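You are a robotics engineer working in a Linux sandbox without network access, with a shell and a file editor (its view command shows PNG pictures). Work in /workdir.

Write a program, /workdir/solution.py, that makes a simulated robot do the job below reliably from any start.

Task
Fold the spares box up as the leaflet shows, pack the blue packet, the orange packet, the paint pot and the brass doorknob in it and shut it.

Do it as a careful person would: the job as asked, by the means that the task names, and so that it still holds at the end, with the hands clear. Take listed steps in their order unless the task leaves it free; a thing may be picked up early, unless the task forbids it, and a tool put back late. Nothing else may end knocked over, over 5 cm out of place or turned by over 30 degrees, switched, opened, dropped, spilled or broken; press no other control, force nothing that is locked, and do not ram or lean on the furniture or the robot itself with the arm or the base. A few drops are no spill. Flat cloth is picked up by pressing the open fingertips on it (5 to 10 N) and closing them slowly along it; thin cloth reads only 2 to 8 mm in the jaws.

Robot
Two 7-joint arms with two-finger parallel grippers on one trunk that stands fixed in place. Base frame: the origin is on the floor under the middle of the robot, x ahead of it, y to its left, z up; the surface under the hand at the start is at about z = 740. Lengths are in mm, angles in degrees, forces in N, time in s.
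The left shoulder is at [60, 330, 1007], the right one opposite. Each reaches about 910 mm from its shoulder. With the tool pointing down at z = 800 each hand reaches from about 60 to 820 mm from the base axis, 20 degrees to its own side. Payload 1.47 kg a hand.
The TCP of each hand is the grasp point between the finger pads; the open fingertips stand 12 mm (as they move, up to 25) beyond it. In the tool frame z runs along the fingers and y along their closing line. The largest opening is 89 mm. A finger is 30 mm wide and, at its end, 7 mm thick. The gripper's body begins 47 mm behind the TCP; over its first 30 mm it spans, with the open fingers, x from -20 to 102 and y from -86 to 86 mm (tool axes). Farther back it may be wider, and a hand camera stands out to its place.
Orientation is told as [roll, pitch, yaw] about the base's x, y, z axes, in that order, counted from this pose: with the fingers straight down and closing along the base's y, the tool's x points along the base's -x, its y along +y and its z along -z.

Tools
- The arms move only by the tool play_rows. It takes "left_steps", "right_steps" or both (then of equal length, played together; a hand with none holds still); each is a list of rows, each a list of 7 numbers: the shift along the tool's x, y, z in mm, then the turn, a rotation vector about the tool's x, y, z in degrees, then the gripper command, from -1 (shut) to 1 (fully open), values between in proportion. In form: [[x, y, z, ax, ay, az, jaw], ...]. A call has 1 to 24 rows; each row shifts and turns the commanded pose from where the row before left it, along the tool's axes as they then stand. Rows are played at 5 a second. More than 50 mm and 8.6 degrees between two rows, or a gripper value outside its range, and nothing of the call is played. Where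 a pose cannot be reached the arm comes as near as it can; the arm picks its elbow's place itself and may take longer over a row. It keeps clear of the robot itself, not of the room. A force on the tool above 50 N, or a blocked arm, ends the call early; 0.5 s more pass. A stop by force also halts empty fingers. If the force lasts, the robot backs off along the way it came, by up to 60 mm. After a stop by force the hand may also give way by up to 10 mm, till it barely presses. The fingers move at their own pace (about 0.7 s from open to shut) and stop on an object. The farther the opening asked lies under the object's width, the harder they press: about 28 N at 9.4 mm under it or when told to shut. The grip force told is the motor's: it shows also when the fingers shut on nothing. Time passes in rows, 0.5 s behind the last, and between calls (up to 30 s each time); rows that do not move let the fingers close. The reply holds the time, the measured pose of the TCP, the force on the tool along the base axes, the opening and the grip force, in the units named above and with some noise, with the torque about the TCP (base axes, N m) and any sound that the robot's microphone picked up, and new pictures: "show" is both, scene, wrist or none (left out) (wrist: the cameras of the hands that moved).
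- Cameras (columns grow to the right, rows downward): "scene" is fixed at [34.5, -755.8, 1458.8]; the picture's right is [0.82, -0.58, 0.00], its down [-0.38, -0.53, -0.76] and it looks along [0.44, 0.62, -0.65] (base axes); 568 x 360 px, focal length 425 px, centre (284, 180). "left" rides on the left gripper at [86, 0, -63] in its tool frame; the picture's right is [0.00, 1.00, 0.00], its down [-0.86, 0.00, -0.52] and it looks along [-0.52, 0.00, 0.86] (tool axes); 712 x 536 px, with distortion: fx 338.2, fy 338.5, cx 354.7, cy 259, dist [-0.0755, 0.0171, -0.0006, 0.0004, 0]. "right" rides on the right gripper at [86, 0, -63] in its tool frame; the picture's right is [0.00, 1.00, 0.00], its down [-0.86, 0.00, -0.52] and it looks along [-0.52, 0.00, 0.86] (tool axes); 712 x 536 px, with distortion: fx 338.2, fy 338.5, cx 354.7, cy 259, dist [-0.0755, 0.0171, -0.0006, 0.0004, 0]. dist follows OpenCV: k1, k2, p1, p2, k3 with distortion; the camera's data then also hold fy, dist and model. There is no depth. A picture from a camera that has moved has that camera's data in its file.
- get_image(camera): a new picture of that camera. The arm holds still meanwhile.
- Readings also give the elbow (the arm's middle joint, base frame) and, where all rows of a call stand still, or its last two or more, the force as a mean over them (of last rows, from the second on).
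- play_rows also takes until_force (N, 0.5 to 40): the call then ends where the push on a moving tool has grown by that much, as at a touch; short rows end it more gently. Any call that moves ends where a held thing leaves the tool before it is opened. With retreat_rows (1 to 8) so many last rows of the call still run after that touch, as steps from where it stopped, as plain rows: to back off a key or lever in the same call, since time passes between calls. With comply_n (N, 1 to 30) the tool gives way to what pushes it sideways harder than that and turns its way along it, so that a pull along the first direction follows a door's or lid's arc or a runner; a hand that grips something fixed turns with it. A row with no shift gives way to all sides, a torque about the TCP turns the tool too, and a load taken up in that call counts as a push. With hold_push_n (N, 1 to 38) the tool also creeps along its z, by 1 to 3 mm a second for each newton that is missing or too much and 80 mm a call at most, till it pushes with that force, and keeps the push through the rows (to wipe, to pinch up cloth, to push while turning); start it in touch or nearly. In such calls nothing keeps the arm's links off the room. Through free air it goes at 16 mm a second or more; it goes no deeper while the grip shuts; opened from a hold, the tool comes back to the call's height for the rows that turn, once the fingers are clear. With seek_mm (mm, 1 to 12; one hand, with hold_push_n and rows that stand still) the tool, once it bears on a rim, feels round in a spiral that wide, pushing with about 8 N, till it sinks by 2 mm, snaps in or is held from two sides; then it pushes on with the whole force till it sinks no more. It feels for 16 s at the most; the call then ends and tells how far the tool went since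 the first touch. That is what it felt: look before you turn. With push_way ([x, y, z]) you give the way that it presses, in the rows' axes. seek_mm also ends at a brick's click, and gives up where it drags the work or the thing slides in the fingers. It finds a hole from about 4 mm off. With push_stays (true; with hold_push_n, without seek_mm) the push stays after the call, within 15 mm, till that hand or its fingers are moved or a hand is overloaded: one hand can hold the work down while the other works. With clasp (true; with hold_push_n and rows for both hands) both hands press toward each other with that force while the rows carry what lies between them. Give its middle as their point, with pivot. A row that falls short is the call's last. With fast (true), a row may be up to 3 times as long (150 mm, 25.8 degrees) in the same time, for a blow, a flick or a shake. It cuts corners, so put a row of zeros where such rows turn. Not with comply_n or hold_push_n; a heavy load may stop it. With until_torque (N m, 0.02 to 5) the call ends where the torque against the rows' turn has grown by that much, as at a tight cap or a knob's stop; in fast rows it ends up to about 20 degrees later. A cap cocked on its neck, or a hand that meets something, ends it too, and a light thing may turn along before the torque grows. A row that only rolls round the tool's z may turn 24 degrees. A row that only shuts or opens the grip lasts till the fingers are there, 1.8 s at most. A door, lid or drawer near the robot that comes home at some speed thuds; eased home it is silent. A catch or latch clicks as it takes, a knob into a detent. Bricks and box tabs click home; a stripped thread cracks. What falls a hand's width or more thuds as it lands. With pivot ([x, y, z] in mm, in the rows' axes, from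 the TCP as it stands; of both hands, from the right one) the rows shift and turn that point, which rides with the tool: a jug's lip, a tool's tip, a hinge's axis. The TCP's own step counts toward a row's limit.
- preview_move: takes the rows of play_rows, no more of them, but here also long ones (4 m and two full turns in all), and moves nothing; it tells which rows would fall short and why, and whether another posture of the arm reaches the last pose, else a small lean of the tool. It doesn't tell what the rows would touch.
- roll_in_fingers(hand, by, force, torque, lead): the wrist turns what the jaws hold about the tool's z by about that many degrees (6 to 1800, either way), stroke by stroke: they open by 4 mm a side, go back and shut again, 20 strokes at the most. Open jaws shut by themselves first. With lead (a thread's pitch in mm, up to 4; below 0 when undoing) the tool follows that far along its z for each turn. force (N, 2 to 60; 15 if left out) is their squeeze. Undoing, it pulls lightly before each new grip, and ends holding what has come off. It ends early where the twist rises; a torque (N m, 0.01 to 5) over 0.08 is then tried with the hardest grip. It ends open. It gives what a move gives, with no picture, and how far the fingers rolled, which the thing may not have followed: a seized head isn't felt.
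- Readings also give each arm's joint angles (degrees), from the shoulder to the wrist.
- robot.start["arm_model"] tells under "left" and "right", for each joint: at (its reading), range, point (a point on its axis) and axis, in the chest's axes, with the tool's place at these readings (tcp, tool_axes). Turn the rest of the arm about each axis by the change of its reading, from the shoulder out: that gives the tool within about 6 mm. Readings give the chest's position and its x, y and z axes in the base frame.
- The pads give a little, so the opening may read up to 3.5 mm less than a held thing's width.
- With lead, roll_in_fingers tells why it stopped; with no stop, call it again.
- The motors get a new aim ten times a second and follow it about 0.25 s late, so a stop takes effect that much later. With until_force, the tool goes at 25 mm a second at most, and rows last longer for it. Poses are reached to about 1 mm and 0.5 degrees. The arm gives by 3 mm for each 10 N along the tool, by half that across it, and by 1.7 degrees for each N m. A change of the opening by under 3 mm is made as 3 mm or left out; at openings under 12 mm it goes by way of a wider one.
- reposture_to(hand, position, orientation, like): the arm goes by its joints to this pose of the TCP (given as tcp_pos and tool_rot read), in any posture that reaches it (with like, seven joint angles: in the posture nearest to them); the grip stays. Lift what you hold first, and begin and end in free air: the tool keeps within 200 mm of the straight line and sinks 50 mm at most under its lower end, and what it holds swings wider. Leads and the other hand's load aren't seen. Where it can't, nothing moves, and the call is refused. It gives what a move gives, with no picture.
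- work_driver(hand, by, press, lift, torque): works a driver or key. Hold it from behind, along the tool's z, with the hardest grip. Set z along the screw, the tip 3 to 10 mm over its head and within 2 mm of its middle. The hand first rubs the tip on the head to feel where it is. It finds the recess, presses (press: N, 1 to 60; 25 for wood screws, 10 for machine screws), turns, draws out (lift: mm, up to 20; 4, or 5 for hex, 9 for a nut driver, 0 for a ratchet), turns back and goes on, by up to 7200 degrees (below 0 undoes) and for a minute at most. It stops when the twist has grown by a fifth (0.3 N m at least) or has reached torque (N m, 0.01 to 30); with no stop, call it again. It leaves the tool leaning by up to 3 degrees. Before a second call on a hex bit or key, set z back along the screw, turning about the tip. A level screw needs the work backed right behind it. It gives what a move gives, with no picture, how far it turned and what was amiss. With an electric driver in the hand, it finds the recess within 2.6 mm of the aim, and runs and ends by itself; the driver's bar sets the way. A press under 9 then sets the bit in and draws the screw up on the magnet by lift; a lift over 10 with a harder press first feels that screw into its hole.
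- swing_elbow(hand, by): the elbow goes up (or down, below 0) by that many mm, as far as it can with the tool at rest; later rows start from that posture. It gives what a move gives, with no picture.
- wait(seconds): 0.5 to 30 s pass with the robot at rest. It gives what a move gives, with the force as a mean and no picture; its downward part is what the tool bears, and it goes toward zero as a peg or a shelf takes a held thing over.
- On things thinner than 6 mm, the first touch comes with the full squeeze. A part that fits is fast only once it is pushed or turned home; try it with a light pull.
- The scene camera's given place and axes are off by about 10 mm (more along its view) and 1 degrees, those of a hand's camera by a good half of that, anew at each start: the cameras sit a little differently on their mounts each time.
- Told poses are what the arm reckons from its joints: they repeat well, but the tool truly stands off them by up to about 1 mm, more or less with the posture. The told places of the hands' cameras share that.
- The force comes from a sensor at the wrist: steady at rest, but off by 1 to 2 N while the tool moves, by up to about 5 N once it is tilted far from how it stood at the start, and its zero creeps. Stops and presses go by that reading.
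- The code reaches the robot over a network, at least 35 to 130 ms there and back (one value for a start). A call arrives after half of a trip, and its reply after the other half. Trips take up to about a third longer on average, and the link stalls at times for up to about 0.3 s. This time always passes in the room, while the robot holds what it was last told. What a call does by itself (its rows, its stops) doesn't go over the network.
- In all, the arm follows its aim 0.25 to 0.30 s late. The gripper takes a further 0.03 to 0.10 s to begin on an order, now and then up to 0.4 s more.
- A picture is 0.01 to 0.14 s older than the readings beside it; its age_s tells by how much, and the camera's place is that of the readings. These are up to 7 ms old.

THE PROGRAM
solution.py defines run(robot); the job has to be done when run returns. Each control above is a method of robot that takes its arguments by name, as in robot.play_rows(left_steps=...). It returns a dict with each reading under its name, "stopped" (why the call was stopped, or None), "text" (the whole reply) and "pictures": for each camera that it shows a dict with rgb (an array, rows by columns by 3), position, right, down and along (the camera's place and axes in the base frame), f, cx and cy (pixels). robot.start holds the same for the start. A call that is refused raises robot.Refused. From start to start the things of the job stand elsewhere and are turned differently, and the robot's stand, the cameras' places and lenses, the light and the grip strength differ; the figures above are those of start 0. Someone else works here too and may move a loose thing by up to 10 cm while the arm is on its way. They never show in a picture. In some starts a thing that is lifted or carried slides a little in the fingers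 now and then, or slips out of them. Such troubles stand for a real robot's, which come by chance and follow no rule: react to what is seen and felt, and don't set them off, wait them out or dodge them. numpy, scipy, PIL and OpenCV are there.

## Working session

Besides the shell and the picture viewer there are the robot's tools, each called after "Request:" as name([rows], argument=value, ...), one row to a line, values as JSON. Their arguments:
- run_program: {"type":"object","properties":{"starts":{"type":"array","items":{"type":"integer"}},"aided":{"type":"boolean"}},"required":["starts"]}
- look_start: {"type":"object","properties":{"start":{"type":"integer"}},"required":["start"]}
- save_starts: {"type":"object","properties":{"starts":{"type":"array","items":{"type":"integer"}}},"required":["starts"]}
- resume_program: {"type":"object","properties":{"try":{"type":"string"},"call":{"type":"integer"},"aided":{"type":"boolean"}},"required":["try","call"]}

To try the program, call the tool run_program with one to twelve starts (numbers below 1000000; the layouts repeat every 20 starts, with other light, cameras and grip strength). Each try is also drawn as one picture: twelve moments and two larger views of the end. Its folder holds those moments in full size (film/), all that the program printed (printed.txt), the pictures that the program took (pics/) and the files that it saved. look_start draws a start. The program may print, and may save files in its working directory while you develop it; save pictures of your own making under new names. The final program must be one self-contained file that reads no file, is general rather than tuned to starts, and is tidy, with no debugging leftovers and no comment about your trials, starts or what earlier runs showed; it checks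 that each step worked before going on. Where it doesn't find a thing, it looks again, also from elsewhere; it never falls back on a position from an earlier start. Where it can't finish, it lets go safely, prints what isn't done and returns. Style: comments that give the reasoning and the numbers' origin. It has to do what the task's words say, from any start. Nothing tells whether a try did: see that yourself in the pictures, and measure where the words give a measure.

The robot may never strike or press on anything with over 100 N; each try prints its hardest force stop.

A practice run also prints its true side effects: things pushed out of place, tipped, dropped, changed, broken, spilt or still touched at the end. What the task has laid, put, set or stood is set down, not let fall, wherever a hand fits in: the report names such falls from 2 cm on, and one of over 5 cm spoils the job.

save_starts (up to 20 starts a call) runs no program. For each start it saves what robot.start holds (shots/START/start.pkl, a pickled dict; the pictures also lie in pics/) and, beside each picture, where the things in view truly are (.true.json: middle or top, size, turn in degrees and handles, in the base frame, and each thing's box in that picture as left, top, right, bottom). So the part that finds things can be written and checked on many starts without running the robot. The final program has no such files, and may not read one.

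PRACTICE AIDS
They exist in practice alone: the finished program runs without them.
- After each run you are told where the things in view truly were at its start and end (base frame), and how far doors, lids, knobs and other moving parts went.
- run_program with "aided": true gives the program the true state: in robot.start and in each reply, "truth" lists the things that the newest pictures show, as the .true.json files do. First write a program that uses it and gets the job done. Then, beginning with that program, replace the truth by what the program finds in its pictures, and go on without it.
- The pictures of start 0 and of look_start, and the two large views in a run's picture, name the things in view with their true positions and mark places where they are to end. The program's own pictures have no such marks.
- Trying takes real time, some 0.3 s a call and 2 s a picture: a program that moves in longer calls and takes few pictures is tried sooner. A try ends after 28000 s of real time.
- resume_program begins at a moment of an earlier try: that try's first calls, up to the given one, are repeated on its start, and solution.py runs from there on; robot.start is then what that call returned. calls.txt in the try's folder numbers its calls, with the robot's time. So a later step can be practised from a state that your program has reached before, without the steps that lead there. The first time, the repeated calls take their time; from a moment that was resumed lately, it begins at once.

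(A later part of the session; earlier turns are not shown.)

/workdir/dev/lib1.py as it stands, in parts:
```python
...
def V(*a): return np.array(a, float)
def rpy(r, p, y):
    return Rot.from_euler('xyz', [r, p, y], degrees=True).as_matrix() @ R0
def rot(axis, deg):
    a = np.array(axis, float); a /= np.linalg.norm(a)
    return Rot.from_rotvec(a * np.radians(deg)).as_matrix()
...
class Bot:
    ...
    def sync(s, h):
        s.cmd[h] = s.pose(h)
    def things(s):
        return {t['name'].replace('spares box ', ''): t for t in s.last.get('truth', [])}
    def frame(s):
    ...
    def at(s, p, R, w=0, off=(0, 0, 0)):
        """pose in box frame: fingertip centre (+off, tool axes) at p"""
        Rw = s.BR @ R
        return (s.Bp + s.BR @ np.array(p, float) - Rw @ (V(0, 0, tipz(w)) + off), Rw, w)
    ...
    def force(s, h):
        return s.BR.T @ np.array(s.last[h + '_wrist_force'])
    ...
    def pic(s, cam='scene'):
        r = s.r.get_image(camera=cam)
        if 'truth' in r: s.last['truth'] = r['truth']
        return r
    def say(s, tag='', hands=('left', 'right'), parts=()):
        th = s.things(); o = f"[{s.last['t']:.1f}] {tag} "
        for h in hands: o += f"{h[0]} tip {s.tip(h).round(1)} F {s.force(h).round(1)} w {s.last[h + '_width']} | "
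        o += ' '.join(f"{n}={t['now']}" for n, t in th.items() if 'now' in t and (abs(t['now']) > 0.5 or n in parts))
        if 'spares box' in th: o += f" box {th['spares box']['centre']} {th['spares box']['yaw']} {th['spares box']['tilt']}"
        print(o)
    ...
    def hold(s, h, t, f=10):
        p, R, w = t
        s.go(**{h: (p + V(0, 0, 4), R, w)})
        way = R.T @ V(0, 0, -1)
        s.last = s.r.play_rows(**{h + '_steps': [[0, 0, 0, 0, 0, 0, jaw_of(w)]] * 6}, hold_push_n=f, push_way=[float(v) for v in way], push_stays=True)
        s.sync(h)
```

Request:
run_program(starts=[4], aided=true)

```text
start 4: the program ran to its end; ended at 67 s after 37 calls; force stops 0; side effects: none; picture: runs/010_start4/film.png
truly, at the start (base frame, mm): spares box middle [361.0, 74.0, 741.0], turned 3.0 degrees; blue packet middle [402.0, -390.0, 751.0], turned 38.0 degrees; spares box inside top [361.0, 76.0, 743.0], turned 3.0 degrees; orange packet middle [581.0, -309.0, 752.0], turned 142.0 degrees; paint pot middle [476.0, -292.0, 758.0], turned -107.0 degrees; brass doorknob middle [450.0, -218.0, 755.0], turned 112.0 degrees; spares box right front ear middle [477.0, -38.0, 741.0], turned to -0.0 degrees (shut 90.0, open 0.0); spares box right side middle [472.0, 79.0, 741.0], turned to 0.0 degrees (shut 90.0, open 0.0); spares box front wall middle [366.0, -42.0, 741.0], turned to -0.0 degrees (shut 90.0, open 0.0); spares box wall top middle [368.0, -69.0, 741.0], turned to -0.0 degrees (shut 90.0, open 0.0); spares box inner wall middle [369.0, -96.0, 741.0], turned to 0.0 degrees (shut 90.0, open 0.0); spares box right back ear middle [466.0, 194.0, 741.0], turned to 0.0 degrees (shut 90.0, open 0.0); spares box left front ear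 middle [256.0, -48.0, 741.0], turned to -0.0 degrees (shut 90.0, open 0.0); spares box back wall middle [356.0, 190.0, 741.0], turned to -0.0 degrees (shut 90.0, open 0.0); spares box left side middle [251.0, 69.0, 741.0], turned to 0.0 degrees (shut 90.0, open 0.0); spares box left back ear middle [246.0, 184.0, 741.0], turned to 0.0 degrees (shut 90.0, open 0.0)
truly, at the end (base frame, mm): spares box middle [361.0, 74.0, 742.0], turned 2.0 degrees; blue packet middle [402.0, -390.0, 751.0], turned 38.0 degrees; spares box inside top [361.0, 76.0, 743.0], turned 2.0 degrees; orange packet middle [581.0, -309.0, 752.0], turned 142.0 degrees; paint pot middle [476.0, -292.0, 758.0], turned -107.0 degrees; brass doorknob middle [450.0, -218.0, 755.0], turned 112.0 degrees; spares box right side middle [471.0, 78.0, 742.0], turned to 0.2 degrees (shut 90.0, open 0.0); spares box back wall middle [357.0, 190.0, 742.0], turned to 0.0 degrees (shut 90.0, open 0.0); spares box right back ear middle [467.0, 193.0, 742.0], turned to 0.0 degrees (shut 90.0, open 0.0); spares box left back ear middle [246.0, 185.0, 742.0], turned to 0.0 degrees (shut 90.0, open 0.0); spares box right front ear middle [475.0, -40.0, 742.0], turned to 0.0 degrees (shut 90.0, open 0.0); spares box left side middle [250.0, 70.0, 742.0], turned to 0.0 degrees (shut 90.0, open 0.0); spares box front wall middle [364.0, -42.0, 742.0], turned to 0.0 degrees (shut 90.0, open 0.0); spares box lid middle [353.0, 300.0, 742.0], turned to -0.0 degrees (shut 90.0, open 0.0); spares box wall top middle [365.0, -69.0, 742.0], turned to -0.0 degrees (shut 90.0, open 0.0); spares box left lid wing middle [252.0, 300.0, 742.0], turned to 0.0 degrees (shut 90.0, open 0.0)
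truly, parts that move: spares box right front ear turns from 90 (shut) to 0 (open) degrees: -0 at the start, -0 to -0 on the way, 0 at the end; spares box right side turns from 90 (shut) to 0 (open) degrees: 0 at the start, 0 to 5.3 on the way, 0.2 at the end; spares box front wall turns from 90 (shut) to 0 (open) degrees: -0 at the start, -0 to -0 on the way, 0 at the end; spares box wall top turns from 90 (shut) to 0 (open) degrees: -0 at the start, -0 to -0 on the way, -0 at the end; spares box inner wall turns from 90 (shut) to 0 (open) degrees: 0 at the start, 0 to 0 on the way, 0 at the end; spares box right back ear turns from 90 (shut) to 0 (open) degrees: 0 at the start, 0 to 0 on the way, 0 at the end; spares box left front ear turns from 90 (shut) to 0 (open) degrees: -0 at the start, -0 to -0 on the way, 0 at the end; spares box back wall turns from 90 (shut) to 0 (open) degrees: -0 at the start, -0 to -0 on the way, 0 at the end
-0.01815231853651511 dz -0.45702262419579265
  pre [48.4  0.3  0.1] [ 5.   0.9 -0.1] [-3.2  2.3 16.4] 60.8 -0.0
  roll [46.5  0.1  3.8] [ 3.9  1.4 -1.5] [-5.   1.8 19.9] 60.8 1.0
  yaw [47.7  0.2  4.1] [ 5.4  1.1 -1.5] [-4.2  1.2 16.9] 60.8 1.6
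  12 [46.7 -0.7  6.7] [ 6.7 -0.2 -1.3] [-4.3  1.1 17.3] 61.2 5.3
  24 [38.3 -0.1 12.9] [-0.3 -0.8 -1.7] [-3.6  1.2 16.2] 60.1 0.2
  36 [32.3  0.7 19. ] [-0.7 -1.2 -1.9] [-3.8  1.5 16.5] 60.1 0.2
  48 [25.   0.3 24.8] [-0.6 -1.2 -2.1] [-4.7  1.8 19.9] 60.1 0.2
  60 [16.7  0.  27.5] [-0.4 -1.2 -2. ] [-3.9  1.2 16.7] 60.1 0.2
  up [16.7  0.  27.5] [-0.4 -1.2 -2. ] [-3.9  1.2 16.7] 60.1 0.2
  grip [11.   0.6 19.1] [-0.4 -1.2 -2.3] [-3.9  1.4 16.8] 0.0 0.2
  !! ['stopped in row 3 (left hand): the held thing left the tool; the commanded pose is now the measured one']
  holder off [11.1  0.7 19. ] [-0.3 -1.1 -2.2] [-0.1 -0.4 -0.8] 0.0 0.2
  turn 90 [ 0.2  1.3 22.4] [ 0.2 -0.1 -0.5] [ 0.2 -0.3 -0.6] 0.0 0.2
    M [0.02, 0.02, 0.0] {'name': 'spares box', 'centre': [361.0, 74.0, 742.0], 'size': [173.0, 183.0, 3.0], 'yaw': 2.0, 'tilt': 0, 'foot_top_z': [740.0, 743.0]}
  back [ 9.   0.4 20.6] [-0.2 -1.  -1.8] [ 0.2 -0.1 -0.6] 0.0 0.2
    M [0.15, 0.07, -0.06]
  open [22.6  0.3 13.8] [-0.4 -1.2 -1.8] [ 0.1 -0.1 -0.4] 30.0 0.2
  turn 105 [-5.5  0.2 22.6] [ 0.5 -0.2  0.5] [-0.1 -0.2 -0.6] 0.0 0.2
    M [0.03, 0.1, 0.0] {'name': 'spares box', 'centre': [361.0, 74.0, 742.0], 'size': [173.0, 183.0, 3.0], 'yaw': 2.0, 'tilt': 0, 'foot_top_z': [740.0, 743.0]}
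  back [ 3.5  1.2 23.1] [-0.2 -0.2 -0.9] [ 0.1 -0.1 -0.5] 0.0 0.2
    M [0.05, -0.01, 0.0]
  open [18.4  0.8 19.6] [ 0.1 -0.6 -0.9] [-0.  -0.2 -0.6] 30.0 0.2
  turn 120 [-9.9  0.1 21.4] [0.8 0.8 0.7] [ 0.2 -0.1 -1. ] 0.0 0.2
    M [-0.11, 0.17, -0.08] {'name': 'spares box', 'centre': [361.0, 74.0, 742.0], 'size': [173.0, 183.0, 3.0], 'yaw': 2.0, 'tilt': 0, 'foot_top_z': [740.0, 743.0]}
  back [-2.1  0.2 22.2] [0.2 0.3 0.2] [-0.  -0.4 -0.9] 0.0 0.2
    M [-0.04, 0.03, 0.0]
  open [13.1  0.5 24.3] [ 0.1  0.1 -0.1] [-0.2 -0.3 -0.7] 30.0 0.2
  turn 135 [-16.5  -0.1  16.8] [0.4 0.8 1.1] [-0.2 -0.1 -0.7] 0.0 0.2
    M [-0.08, 0.21, -0.1] {'name': 'spares box', 'centre': [361.0, 74.0, 742.0], 'size': [173.0, 183.0, 3.0], 'yaw': 2.0, 'tilt': 0, 'foot_top_z': [740.0, 743.0]}
  back [-8.4  0.8 21.7] [0.6 0.3 0.6] [ 0.   0.  -0.8] 0.0 0.2
    M [-0.03, 0.13, -0.02]
  open [ 6.1  0.7 26.2] [0.6 0.4 0.6] [-0.1 -0.1 -0.9] 30.0 0.2
  later [ 6.1  0.7 26.2] [0.6 0.4 0.6] [-0.1 -0.1 -0.9] 30.0 0.2
```

```bash
cd /workdir; cat > dev/prim2.py <<'EOF'
class Flap:
    """frame of one flap: origin on the hinge at table level, u outward; camera looks from the inside"""
    W = 50
    def __init__(s, b, h, name, org, udeg, L, camin=True):
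        s.b, s.h, s.name, s.L = b, h, name, L
        s.F = rot(Z, udeg); s.org = V(*org, 0); s.dz = 0; s.du = 0
        s.Rh = rpy(0, 0, 0 if camin else 180); s.k = 1 if camin else -1
    def pose(s, p, R, w, off=(0, 0, 0)):
        return s.b.at(s.org + s.F @ (V(*p) + V(s.du, 0, s.dz)), s.F @ R @ s.Rh, w, off)
    def side(s, u, z, al=0, psi=0, rho=0, w=None):
        w = s.W if w is None else w
        R = rot(Z, psi) @ rot(X, rho) @ rot(Y, al)
        c = np.array([R @ V(0, k * (w / 2 + 4), 0) for k in (-1, 1)])
        return s.pose((u - c[:, 0].min(), 0, z - c[:, 2].min()), R, w, (15 * s.k, 0, 0))
    def tip(s):
        return s.F.T @ (s.b.tip(s.h, (15 * s.k, 0, 0)) - s.org)
    def rep(s, t):
        th = s.b.things()
        print(' ', t, s.tip().round(1), (s.F.T @ s.b.force(s.h)).round(1), (s.F.T @ s.b.force('left' if s.h == 'right' else 'right')).round(1), th.get(s.name, {}).get('now'))
    def go(s, t, **kw): return s.b.go(**{s.h: t}, **kw)
    def arc(s, th):
        L = s.L
        al = np.interp(th, [7, 20, 60, 100], [0, 18, 18, 8]); a = np.radians(th); c = np.radians(al)
        ov = np.interp(th, [7, 40, 70], [4.5, 4.5, 9]); pre = np.interp(th, [7, 15, 30, 60], [4.5, 4, 3, 2.5])
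        E = V(L * np.cos(a) + 1.5 * np.sin(a), 1.5 + L * np.sin(a) - 1.5 * np.cos(a))
        d = max(c, np.pi / 2 - a) * 0 + min(c, np.pi / 2 - a)
        P = E - ov * V(np.sin(d), np.cos(d)) - pre * V(np.cos(d), -np.sin(d))
        return s.side(P[0], max(P[1], 0.5 + 31 * np.sin(c)), al)
    def lift(s, dbg=None, top=60):
        L = s.L
        s.go(s.side(L + 7, 5, 0, 3))
        s.go(s.side(L + 7, -2, 0, 3), step=1, until_force=2); s.b.sync(s.h)
        zt = s.tip()[2]; s.rep('table')
        s.go(s.side(L + 5, zt, 0, 3)); s.go(s.side(L - 7, zt, 0, 3), step=1, until_force=4); s.b.sync(s.h); s.rep('edge')
        e = s.tip()[0] - 29 * np.sin(np.radians(3)) + 0.3
        s.dz = zt; s.du = e - L; print('  du', s.du, 'dz', s.dz)
        u = L - 5
        s.go(s.side(u, 0, 0, 3), step=2); s.rep('pre')
        s.go(s.side(u, 0.5, 0, 3, 5.5), turn=2, show=dbg); s.rep('roll')
        s.go([s.side(u, 0.5, 0, 0, 5.5), s.side(u, 0.5, 0, -3, 5.5)], turn=1.5, show=dbg); s.rep('yaw')
        s.go([s.side(u, 0.5, 0, -3, 0), s.side(u, 0.5, 0, 0, 0)], turn=3, show=dbg); s.rep('level')
        path = []
        for th in np.arange(12, top + 1, 6):
            path.append(s.arc(th))
            if dbg and th % 12 == 0: s.go(path, show=dbg); path = []; s.rep(th)
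        if path: s.go(path)
EOF
cat dev/lib1.py dev/prim2.py > solution.py; cat >> solution.py <<'EOF'
def run(robot):
    b = Bot(robot); b.frame()
    RL = rot(X, -30) @ rpy(0, 0, 270)
    f = Flap(b, 'right', 'right side', (86.5, -15), 0, 48)
    b.go(left=b.at((0, 60, 220), rpy(0, 0, 135), 40), right=b.at((160, -250, 200), rpy(0,0,170), 50))
    b.go(left=b.at((-15, 60, 60), RL, 40), right=b.at((160, -150, 150), rpy(0,0,300), 50))
    b.go(left=b.at((-15, 40, 30), RL, 40), right=f.side(55, 30, 0, 3))
    b.hold('left', b.at((-15, 40, 4), RL, 40, (15, 0, 0)), 20)
    f.lift(dbg='wrist')
    if b.things()['right side']['now'] < 30: return
    a = 60
    for t in (75, 90, 105, 120, 135):
        f.go([f.arc(x) for x in np.arange(a, t + 1, 5)], show='wrist'); f.rep(f'push {t}')
        a = t - 45
        f.go([f.arc(x) for x in np.arange(t, a - 1, -15)], show='wrist'); f.rep('   rest')
    robot.wait(seconds=5); b.pic('right'); f.rep('later'); b.pic(); b.say()
EOF
```

```text
(no output)
```

Request:
run_program(starts=[4], aided=true)

```text
start 4: the program ran to its end; ended at 61 s after 31 calls; force stops 0; side effects: spares box is still touched; spares box right side is still touched; picture: runs/011_start4/film.png
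truly, at the start (base frame, mm): spares box middle [361.0, 74.0, 741.0], turned 3.0 degrees; blue packet middle [402.0, -390.0, 751.0], turned 38.0 degrees; spares box inside top [361.0, 76.0, 743.0], turned 3.0 degrees; orange packet middle [581.0, -309.0, 752.0], turned 142.0 degrees; paint pot middle [476.0, -292.0, 758.0], turned -107.0 degrees; brass doorknob middle [450.0, -218.0, 755.0], turned 112.0 degrees; spares box right front ear middle [477.0, -38.0, 741.0], turned to -0.0 degrees (shut 90.0, open 0.0); spares box right side middle [472.0, 79.0, 741.0], turned to 0.0 degrees (shut 90.0, open 0.0); spares box front wall middle [366.0, -42.0, 741.0], turned to -0.0 degrees (shut 90.0, open 0.0); spares box wall top middle [368.0, -69.0, 741.0], turned to -0.0 degrees (shut 90.0, open 0.0); spares box inner wall middle [369.0, -96.0, 741.0], turned to 0.0 degrees (shut 90.0, open 0.0); spares box right back ear middle [466.0, 194.0, 741.0], turned to 0.0 degrees (shut 90.0, open 0.0); spares box left front ear middle [256.0, -48.0, 741.0], turned to -0.0 degrees (shut 90.0, open 0.0); spares box back wall middle [356.0, 190.0, 741.0], turned to -0.0 degrees (shut 90.0, open 0.0); spares box left side middle [251.0, 69.0, 741.0], turned to 0.0 degrees (shut 90.0, open 0.0); spares box left back ear middle [246.0, 184.0, 741.0], turned to 0.0 degrees (shut 90.0, open 0.0)
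truly, at the end (base frame, mm): spares box middle [362.0, 73.0, 741.0], turned 2.0 degrees; blue packet middle [402.0, -390.0, 751.0], turned 38.0 degrees; spares box inside top [362.0, 74.0, 743.0], turned 2.0 degrees; orange packet middle [581.0, -309.0, 752.0], turned 142.0 degrees; paint pot middle [476.0, -292.0, 758.0], turned -107.0 degrees; brass doorknob middle [450.0, -218.0, 755.0], turned 112.0 degrees; spares box right side middle [447.0, 75.0, 766.0], turned to 93.4 degrees (shut 90.0, open 0.0); spares box back wall middle [358.0, 188.0, 741.0], turned to 0.0 degrees (shut 90.0, open 0.0); spares box left side middle [251.0, 69.0, 742.0], turned to 0.0 degrees (shut 90.0, open 0.0); spares box right front ear middle [451.0, -42.0, 765.0], turned to 0.0 degrees (shut 90.0, open 0.0); spares box left back ear middle [247.0, 184.0, 742.0], turned to 0.0 degrees (shut 90.0, open 0.0); spares box right back ear middle [443.0, 191.0, 765.0], turned to 0.0 degrees (shut 90.0, open 0.0); spares box front wall middle [366.0, -43.0, 742.0], turned to 0.0 degrees (shut 90.0, open 0.0); spares box wall top middle [367.0, -70.0, 742.0], turned to -0.0 degrees (shut 90.0, open 0.0); spares box left front ear middle [255.0, -48.0, 742.0], turned to 0.0 degrees (shut 90.0, open 0.0); spares box lid middle [354.0, 299.0, 742.0], turned to -0.0 degrees (shut 90.0, open 0.0)
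truly, parts that move: spares box right front ear turns from 90 (shut) to 0 (open) degrees: -0 at the start, -0 to -0 on the way, 0 at the end; spares box right side turns from 90 (shut) to 0 (open) degrees: 0 at the start, 0 to 132.1 on the way, 93.4 at the end; spares box front wall turns from 90 (shut) to 0 (open) degrees: -0 at the start, -0 to -0 on the way, 0 at the end; spares box wall top turns from 90 (shut) to 0 (open) degrees: -0 at the start, -0 to -0 on the way, -0 at the end; spares box inner wall turns from 90 (shut) to 0 (open) degrees: 0 at the start, 0 to 0 on the way, -0 at the end; spares box right back ear turns from 90 (shut) to 0 (open) degrees: 0 at the start, 0 to 0 on the way, 0 at the end; spares box left front ear turns from 90 (shut) to 0 (open) degrees: -0 at the start, -0 to -0 on the way, 0 at the end; spares box back wall turns from 90 (shut) to 0 (open) degrees: -0 at the start, -0 to -0 on the way, 0 at the end
frame [361.1  74.1 740. ] 2.58
  !! ["stopped in row 7 (right hand): the force on the tool changed by as much as was asked; the commanded pose now lies on the row's line, as far along as the tool got"]
  table [57.1  0.1 -0.1] [ 0.   0.1 -0.2] [-5.9  3.1 20.9] 0.0
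  !! ["stopped in row 10 (right hand): the force on the tool changed by as much as was asked; the commanded pose now lies on the row's line, as far along as the tool got"]
  edge [49.2  0.2  0.5] [ 1.4  0.3 -0.2] [-5.9  2.8 20.7] 0.4
  du -0.04427394550123154 dz -0.13217029584723147
  pre [49.2 -0.1  0.3] [ 7.2  1.7 -0.4] [-5.9  3.  21. ] 0.5
  roll [48.6 -0.7  2.9] [ 6.8  2.2 -2.4] [-5.9  2.7 20.6] 6.4
  yaw [47.8 -1.2  2.7] [ 6.2 -0.3  0.4] [-6.4  2.5 21.6] 6.3
  level [47.4 -1.7  0.3] [ 7.2 -0.  -1.4] [-5.9  2.2 21. ] 6.3
  12 [46.1 -1.4  4.4] [ 6.8 -0.6 -2.6] [-5.9  2.3 20.4] 10.4
  24 [42.7 -2.  14.2] [ 4.6 -1.  -4.1] [-6.   2.1 20.8] 22.2
  36 [38.4 -2.1 23. ] [ 5.4 -0.7 -4.1] [-6.   1.8 20.7] 34.1
  48 [32.7 -1.9 30.3] [ 5.4 -0.8 -2.8] [-5.7  1.7 20.3] 45.8
  60 [25.1 -1.7 36. ] [ 5.9 -1.8 -0.8] [-5.8  1.7 20.6] 57.0
  push 75 [11.7 -1.4 39.5] [ 4.4 -1.3 -0.4] [-5.9  1.3 20.5] 74.7
     rest [38.2 -0.1 20.6] [-0.3 -0.7 -1.2] [-5.7  1.5 20.3] 35.7
  push 90 [ 1.2  0.1 42. ] [ 4.3  0.2 -1.4] [-5.5  1.4 20.5] 89.7
     rest [30.4  0.6 30.7] [ 0.6 -1.1 -1.5] [-5.5  1.1 20. ] 49.1
  push 105 [-8.6 -0.3 40. ] [ 4.1  0.7 -1.8] [-4.5  0.7 19.6] 104.3
     rest [20.5  0.4 35.9] [ 1.1 -1.  -1.3] [-4.7  0.6 20.1] 63.2
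  push 120 [-17.6  -0.3  37. ] [4.1 0.  1.2] [-4.4  0.6 19.4] 118.0
     rest [ 9.5 -0.2 39.7] [ 1.  -0.6 -0.8] [-4.6  0.9 19.5] 78.7
  push 135 [-26.1  -0.1  31.7] [ 3.8 -0.9  1.2] [-4.2  0.6 19.3] 132.1
     rest [-0.8 -0.6 41. ] [ 1.4 -1.  -0.8] [-4.5  0.8 19.6] 93.5
  later [-0.8 -0.6 41. ] [ 1.4 -1.  -0.8] [-4.5  0.8 19.6] 93.4
[54.9]  l tip [-14.   26.4  10.1] F [-4.5  0.8 19.6] w 40.8 | r tip [100.5 -15.5  38.1] F [ 1.4 -1.  -0.8] w 50.1 | right side=93.4 box [362.0, 73.0, 741.0] 2.0 0
```

```bash
cd /workdir; tail -5 runs/011_start4/calls.txt; cat dev/lib1.py dev/prim2.py > solution.py; cat >> solution.py <<'EOF'
def run(robot):
    b = Bot(robot); b.Bp = V(361.6, 73, 740); b.BR = rot(Z, 2.2)
    f = Flap(b, 'right', 'right side', (86.5, -15), 0, 48)
    f.go(f.side(35, 35, 10), show='wrist'); f.rep('rest')
    robot.wait(seconds=10); b.pic('right'); f.rep('later')
    for t in (132, 145, 155, 170):
        f.go([f.arc(x) for x in np.linspace(70, t, 8)], show='wrist'); f.rep(f'push {t}')
        f.go([f.arc(x) for x in np.linspace(t, 50, 6)], show='wrist'); f.rep('   rest')
    robot.wait(seconds=20); b.pic('right'); f.rep('later'); b.pic(); b.say()
EOF
```

```text
27 53.5 s play_rows
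28 54.9 s play_rows
29 60.5 s wait
30 60.7 s get_image
31 60.8 s get_image
```

Request:
resume_program(try="runs/011_start4", call=31, aided=true)

```text
start 4: the program ran to its end; ended at 110 s after 14 calls; force stops 0; side effects: spares box is still touched; spares box right side is still touched; picture: runs/012_start4/film.png
truly, at the start (base frame, mm): spares box middle [361.0, 74.0, 741.0], turned 3.0 degrees; blue packet middle [402.0, -390.0, 751.0], turned 38.0 degrees; spares box inside top [361.0, 76.0, 743.0], turned 3.0 degrees; orange packet middle [581.0, -309.0, 752.0], turned 142.0 degrees; paint pot middle [476.0, -292.0, 758.0], turned -107.0 degrees; brass doorknob middle [450.0, -218.0, 755.0], turned 112.0 degrees; spares box right front ear middle [477.0, -38.0, 741.0], turned to -0.0 degrees (shut 90.0, open 0.0); spares box right side middle [472.0, 79.0, 741.0], turned to 0.0 degrees (shut 90.0, open 0.0); spares box front wall middle [366.0, -42.0, 741.0], turned to -0.0 degrees (shut 90.0, open 0.0); spares box wall top middle [368.0, -69.0, 741.0], turned to -0.0 degrees (shut 90.0, open 0.0); spares box inner wall middle [369.0, -96.0, 741.0], turned to 0.0 degrees (shut 90.0, open 0.0); spares box right back ear middle [466.0, 194.0, 741.0], turned to 0.0 degrees (shut 90.0, open 0.0); spares box left front ear middle [256.0, -48.0, 741.0], turned to -0.0 degrees (shut 90.0, open 0.0); spares box back wall middle [356.0, 190.0, 741.0], turned to -0.0 degrees (shut 90.0, open 0.0); spares box left side middle [251.0, 69.0, 741.0], turned to 0.0 degrees (shut 90.0, open 0.0); spares box left back ear middle [246.0, 184.0, 741.0], turned to 0.0 degrees (shut 90.0, open 0.0)
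truly, at the end (base frame, mm): spares box middle [362.0, 72.0, 741.0], turned 2.0 degrees; blue packet middle [402.0, -390.0, 751.0], turned 38.0 degrees; spares box inside top [362.0, 74.0, 743.0], turned 2.0 degrees; orange packet middle [581.0, -309.0, 752.0], turned 142.0 degrees; paint pot middle [476.0, -292.0, 758.0], turned -107.0 degrees; brass doorknob middle [450.0, -218.0, 755.0], turned 112.0 degrees; spares box right side middle [447.0, 75.0, 766.0], turned to 94.5 degrees (shut 90.0, open 0.0); spares box back wall middle [359.0, 188.0, 741.0], turned to 0.0 degrees (shut 90.0, open 0.0); spares box right front ear middle [466.0, -38.0, 767.0], turned to -31.9 degrees (shut 90.0, open 0.0); spares box left side middle [252.0, 69.0, 742.0], turned to 0.0 degrees (shut 90.0, open 0.0); spares box left back ear middle [249.0, 184.0, 742.0], turned to 0.0 degrees (shut 90.0, open 0.0); spares box right back ear middle [458.0, 186.0, 767.0], turned to -31.9 degrees (shut 90.0, open 0.0); spares box front wall middle [366.0, -43.0, 742.0], turned to -0.0 degrees (shut 90.0, open 0.0); spares box wall top middle [367.0, -71.0, 742.0], turned to -0.0 degrees (shut 90.0, open 0.0); spares box left front ear middle [255.0, -48.0, 742.0], turned to -0.0 degrees (shut 90.0, open 0.0); spares box lid middle [356.0, 298.0, 741.0], turned to -0.0 degrees (shut 90.0, open 0.0)
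truly, parts that move: spares box right front ear turns from 90 (shut) to 0 (open) degrees: -0 at the start, -41.9 to -0 on the way, -31.9 at the end; spares box right side turns from 90 (shut) to 0 (open) degrees: 0 at the start, 0 to 151.3 on the way, 94.5 at the end; spares box front wall turns from 90 (shut) to 0 (open) degrees: -0 at the start, -0 to -0 on the way, -0 at the end; spares box wall top turns from 90 (shut) to 0 (open) degrees: -0 at the start, -0 to -0 on the way, -0 at the end; spares box inner wall turns from 90 (shut) to 0 (open) degrees: 0 at the start, 0 to 0 on the way, -0 at the end; spares box right back ear turns from 90 (shut) to 0 (open) degrees: 0 at the start, -41.8 to 0 on the way, -31.9 at the end; spares box left front ear turns from 90 (shut) to 0 (open) degrees: -0 at the start, -0 to -0 on the way, -0 at the end; spares box back wall turns from 90 (shut) to 0 (open) degrees: -0 at the start, -0 to -0 on the way, 0 at the end
  rest [34.9  0.4 34.7] [ 0.5 -0.1 -0.4] [-4.2  0.4 19.9] 67.8
  later [34.9  0.4 34.7] [ 0.5 -0.1 -0.4] [-4.2  0.4 19.9] 67.7
  push 132 [-25.8  -0.   30.8] [3.7 0.4 0.5] [-3.4  0.6 18.9] 132.7
     rest [26.5  0.  32. ] [-0.4 -0.4 -1.3] [-3.5  0.3 18.8] 71.0
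  push 145 [-28.2   0.4  28.3] [ 6.2 -0.4  6.2] [-4.3  0.8 19.2] 137.9
     rest [27.5  0.5 32. ] [ 0.3 -0.2 -1. ] [-4.3  0.7 19. ] 75.1
  push 155 [-30.1   0.8  25.5] [ 7.1 -2.4 13.6] [-4.   0.7 19. ] 141.9
  !! ['stopped in row 5 (right hand): the held thing left the tool; the commanded pose is now the measured one']
     rest [ 1.6  0.2 39.2] [ 1.  -0.7 -1.1] [-4.6  1.4 19.9] 89.8
  push 170 [-33.5   1.4  20.4] [ 4.2 -5.5 21. ] [-4.  1. 19.] 151.3
  !! ['stopped in row 5 (right hand): the held thing left the tool; the commanded pose is now the measured one']
     rest [-1.4 -0.4 39. ] [ 0.7 -0.7 -0.9] [-3.5  0.9 19.1] 94.4
  later [-1.4 -0.4 39. ] [ 0.7 -0.7 -0.9] [-3.5  0.9 19.1] 94.5
[88.6]  l tip [-13.9  27.5  10.2] F [-3.5  0.9 19.1] w 40.4 | r tip [ 99.9 -15.5  36.3] F [ 0.7 -0.7 -0.9] w 49.7 | right side=94.5 right front ear=-31.9 right back ear=-31.9 box [362.0, 72.0, 741.0] 2.0 0
```

```bash
cd /workdir; cat dev/lib1.py dev/prim2.py > solution.py; cat >> solution.py <<'EOF'
def run(robot):
    b = Bot(robot); b.Bp = V(361.6, 73, 740); b.BR = rot(Z, 2.2)
    f = Flap(b, 'right', 'right side', (86.5, -15), 0, 48)
    def push(t, a=70): f.go([f.arc(x) for x in np.linspace(a, t, 5)])
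    def rest(t): 
        f.go([f.arc(x) for x in np.linspace(t, 70, 5)] + [f.side(35, 35, 10)], show='wrist'); f.rep('   rest')
    rest(90)
    for k in range(3):
        push(130); rest(130)
    for T in (5, 20):
        push(130); robot.wait(seconds=T); b.pic('right'); b.last = robot.wait(seconds=0.5); f.rep(f'held {T}'); print(b.things()['right front ear']['now']); rest(130)
    robot.wait(seconds=20); b.pic('right'); f.rep('later')
EOF
```

```text
(no output)
```

Request:
resume_program(try="runs/011_start4", call=31, aided=true)

```text
start 4: the program ran to its end; ended at 130 s after 19 calls; force stops 0; side effects: spares box is still touched; picture: runs/013_start4/film.png
truly, at the start (base frame, mm): spares box middle [361.0, 74.0, 741.0], turned 3.0 degrees; blue packet middle [402.0, -390.0, 751.0], turned 38.0 degrees; spares box inside top [361.0, 76.0, 743.0], turned 3.0 degrees; orange packet middle [581.0, -309.0, 752.0], turned 142.0 degrees; paint pot middle [476.0, -292.0, 758.0], turned -107.0 degrees; brass doorknob middle [450.0, -218.0, 755.0], turned 112.0 degrees; spares box right front ear middle [477.0, -38.0, 741.0], turned to -0.0 degrees (shut 90.0, open 0.0); spares box right side middle [472.0, 79.0, 741.0], turned to 0.0 degrees (shut 90.0, open 0.0); spares box front wall middle [366.0, -42.0, 741.0], turned to -0.0 degrees (shut 90.0, open 0.0); spares box wall top middle [368.0, -69.0, 741.0], turned to -0.0 degrees (shut 90.0, open 0.0); spares box inner wall middle [369.0, -96.0, 741.0], turned to 0.0 degrees (shut 90.0, open 0.0); spares box right back ear middle [466.0, 194.0, 741.0], turned to 0.0 degrees (shut 90.0, open 0.0); spares box left front ear middle [256.0, -48.0, 741.0], turned to -0.0 degrees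 (shut 90.0, open 0.0); spares box back wall middle [356.0, 190.0, 741.0], turned to -0.0 degrees (shut 90.0, open 0.0); spares box left side middle [251.0, 69.0, 741.0], turned to 0.0 degrees (shut 90.0, open 0.0); spares box left back ear middle [246.0, 184.0, 741.0], turned to 0.0 degrees (shut 90.0, open 0.0)
truly, at the end (base frame, mm): spares box middle [362.0, 72.0, 741.0], turned 2.0 degrees; blue packet middle [402.0, -390.0, 751.0], turned 38.0 degrees; spares box inside top [362.0, 74.0, 743.0], turned 2.0 degrees; spares box right side middle [454.0, 75.0, 765.0], turned to 76.8 degrees (shut 90.0, open 0.0); spares box back wall middle [359.0, 188.0, 741.0], turned to 0.0 degrees (shut 90.0, open 0.0); spares box left side middle [252.0, 69.0, 742.0], turned to 0.0 degrees (shut 90.0, open 0.0); spares box right front ear middle [458.0, -43.0, 765.0], turned to 0.0 degrees (shut 90.0, open 0.0); spares box left back ear middle [249.0, 184.0, 742.0], turned to 0.0 degrees (shut 90.0, open 0.0); spares box right back ear middle [451.0, 190.0, 765.0], turned to 0.0 degrees (shut 90.0, open 0.0); spares box front wall middle [366.0, -44.0, 742.0], turned to -0.0 degrees (shut 90.0, open 0.0); spares box wall top middle [367.0, -71.0, 742.0], turned to -0.0 degrees (shut 90.0, open 0.0); spares box left front ear middle [255.0, -48.0, 742.0], turned to -0.0 degrees (shut 90.0, open 0.0); spares box lid middle [356.0, 298.0, 741.0], turned to -0.0 degrees (shut 90.0, open 0.0); spares box left lid wing middle [255.0, 299.0, 741.0], turned to 0.0 degrees (shut 90.0, open 0.0); spares box inner wall middle [367.0, -98.0, 742.0], turned to 0.0 degrees (shut 90.0, open 0.0); spares box right lid wing middle [457.0, 304.0, 742.0], turned to -0.0 degrees (shut 90.0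, open 0.0)
truly, parts that move: spares box right front ear turns from 90 (shut) to 0 (open) degrees: -0 at the start, -0 to -0 on the way, 0 at the end; spares box right side turns from 90 (shut) to 0 (open) degrees: 0 at the start, 0 to 131 on the way, 76.8 at the end; spares box front wall turns from 90 (shut) to 0 (open) degrees: -0 at the start, -0 to -0 on the way, -0 at the end; spares box wall top turns from 90 (shut) to 0 (open) degrees: -0 at the start, -0 to -0 on the way, -0 at the end; spares box inner wall turns from 90 (shut) to 0 (open) degrees: 0 at the start, 0 to 0 on the way, 0 at the end; spares box right back ear turns from 90 (shut) to 0 (open) degrees: 0 at the start, 0 to 0 on the way, 0 at the end; spares box left front ear turns from 90 (shut) to 0 (open) degrees: -0 at the start, -0 to -0 on the way, -0 at the end; spares box back wall turns from 90 (shut) to 0 (open) degrees: -0 at the start, -0 to -0 on the way, 0 at the end
     rest [35.1  0.5 35.1] [-0.1  0.  -0.7] [-3.9  0.4 19.2] 67.7
     rest [35.   0.3 35.2] [-0.3  0.2 -1.1] [-3.8  0.3 18.6] 70.3
     rest [34.4  0.  34.4] [-0.2 -0.4 -1.2] [-3.8  0.3 18.2] 72.0
     rest [34.7  0.7 34.8] [-0.1 -0.3 -0.6] [-4.3  0.8 19.4] 73.1
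  held 5 [-25.   -0.1  32. ] [3.  0.4 0.4] [-3.9  0.6 19.1] 130.8
0.0
     rest [34.6  0.8 35.5] [-0.  -0.3 -1. ] [-3.8  0.6 18.8] 76.8
  held 20 [-24.7   0.4  32.2] [2.9 0.3 0.7] [-3.6  0.2 18.7] 130.2
0.0
     rest [34.4  0.  34.9] [-0.2 -0.3 -0.5] [-3.2 -0.9 18.5] 76.8
  later [34.4  0.  34.9] [-0.2 -0.3 -0.5] [-3.2 -0.9 18.5] 76.8
```

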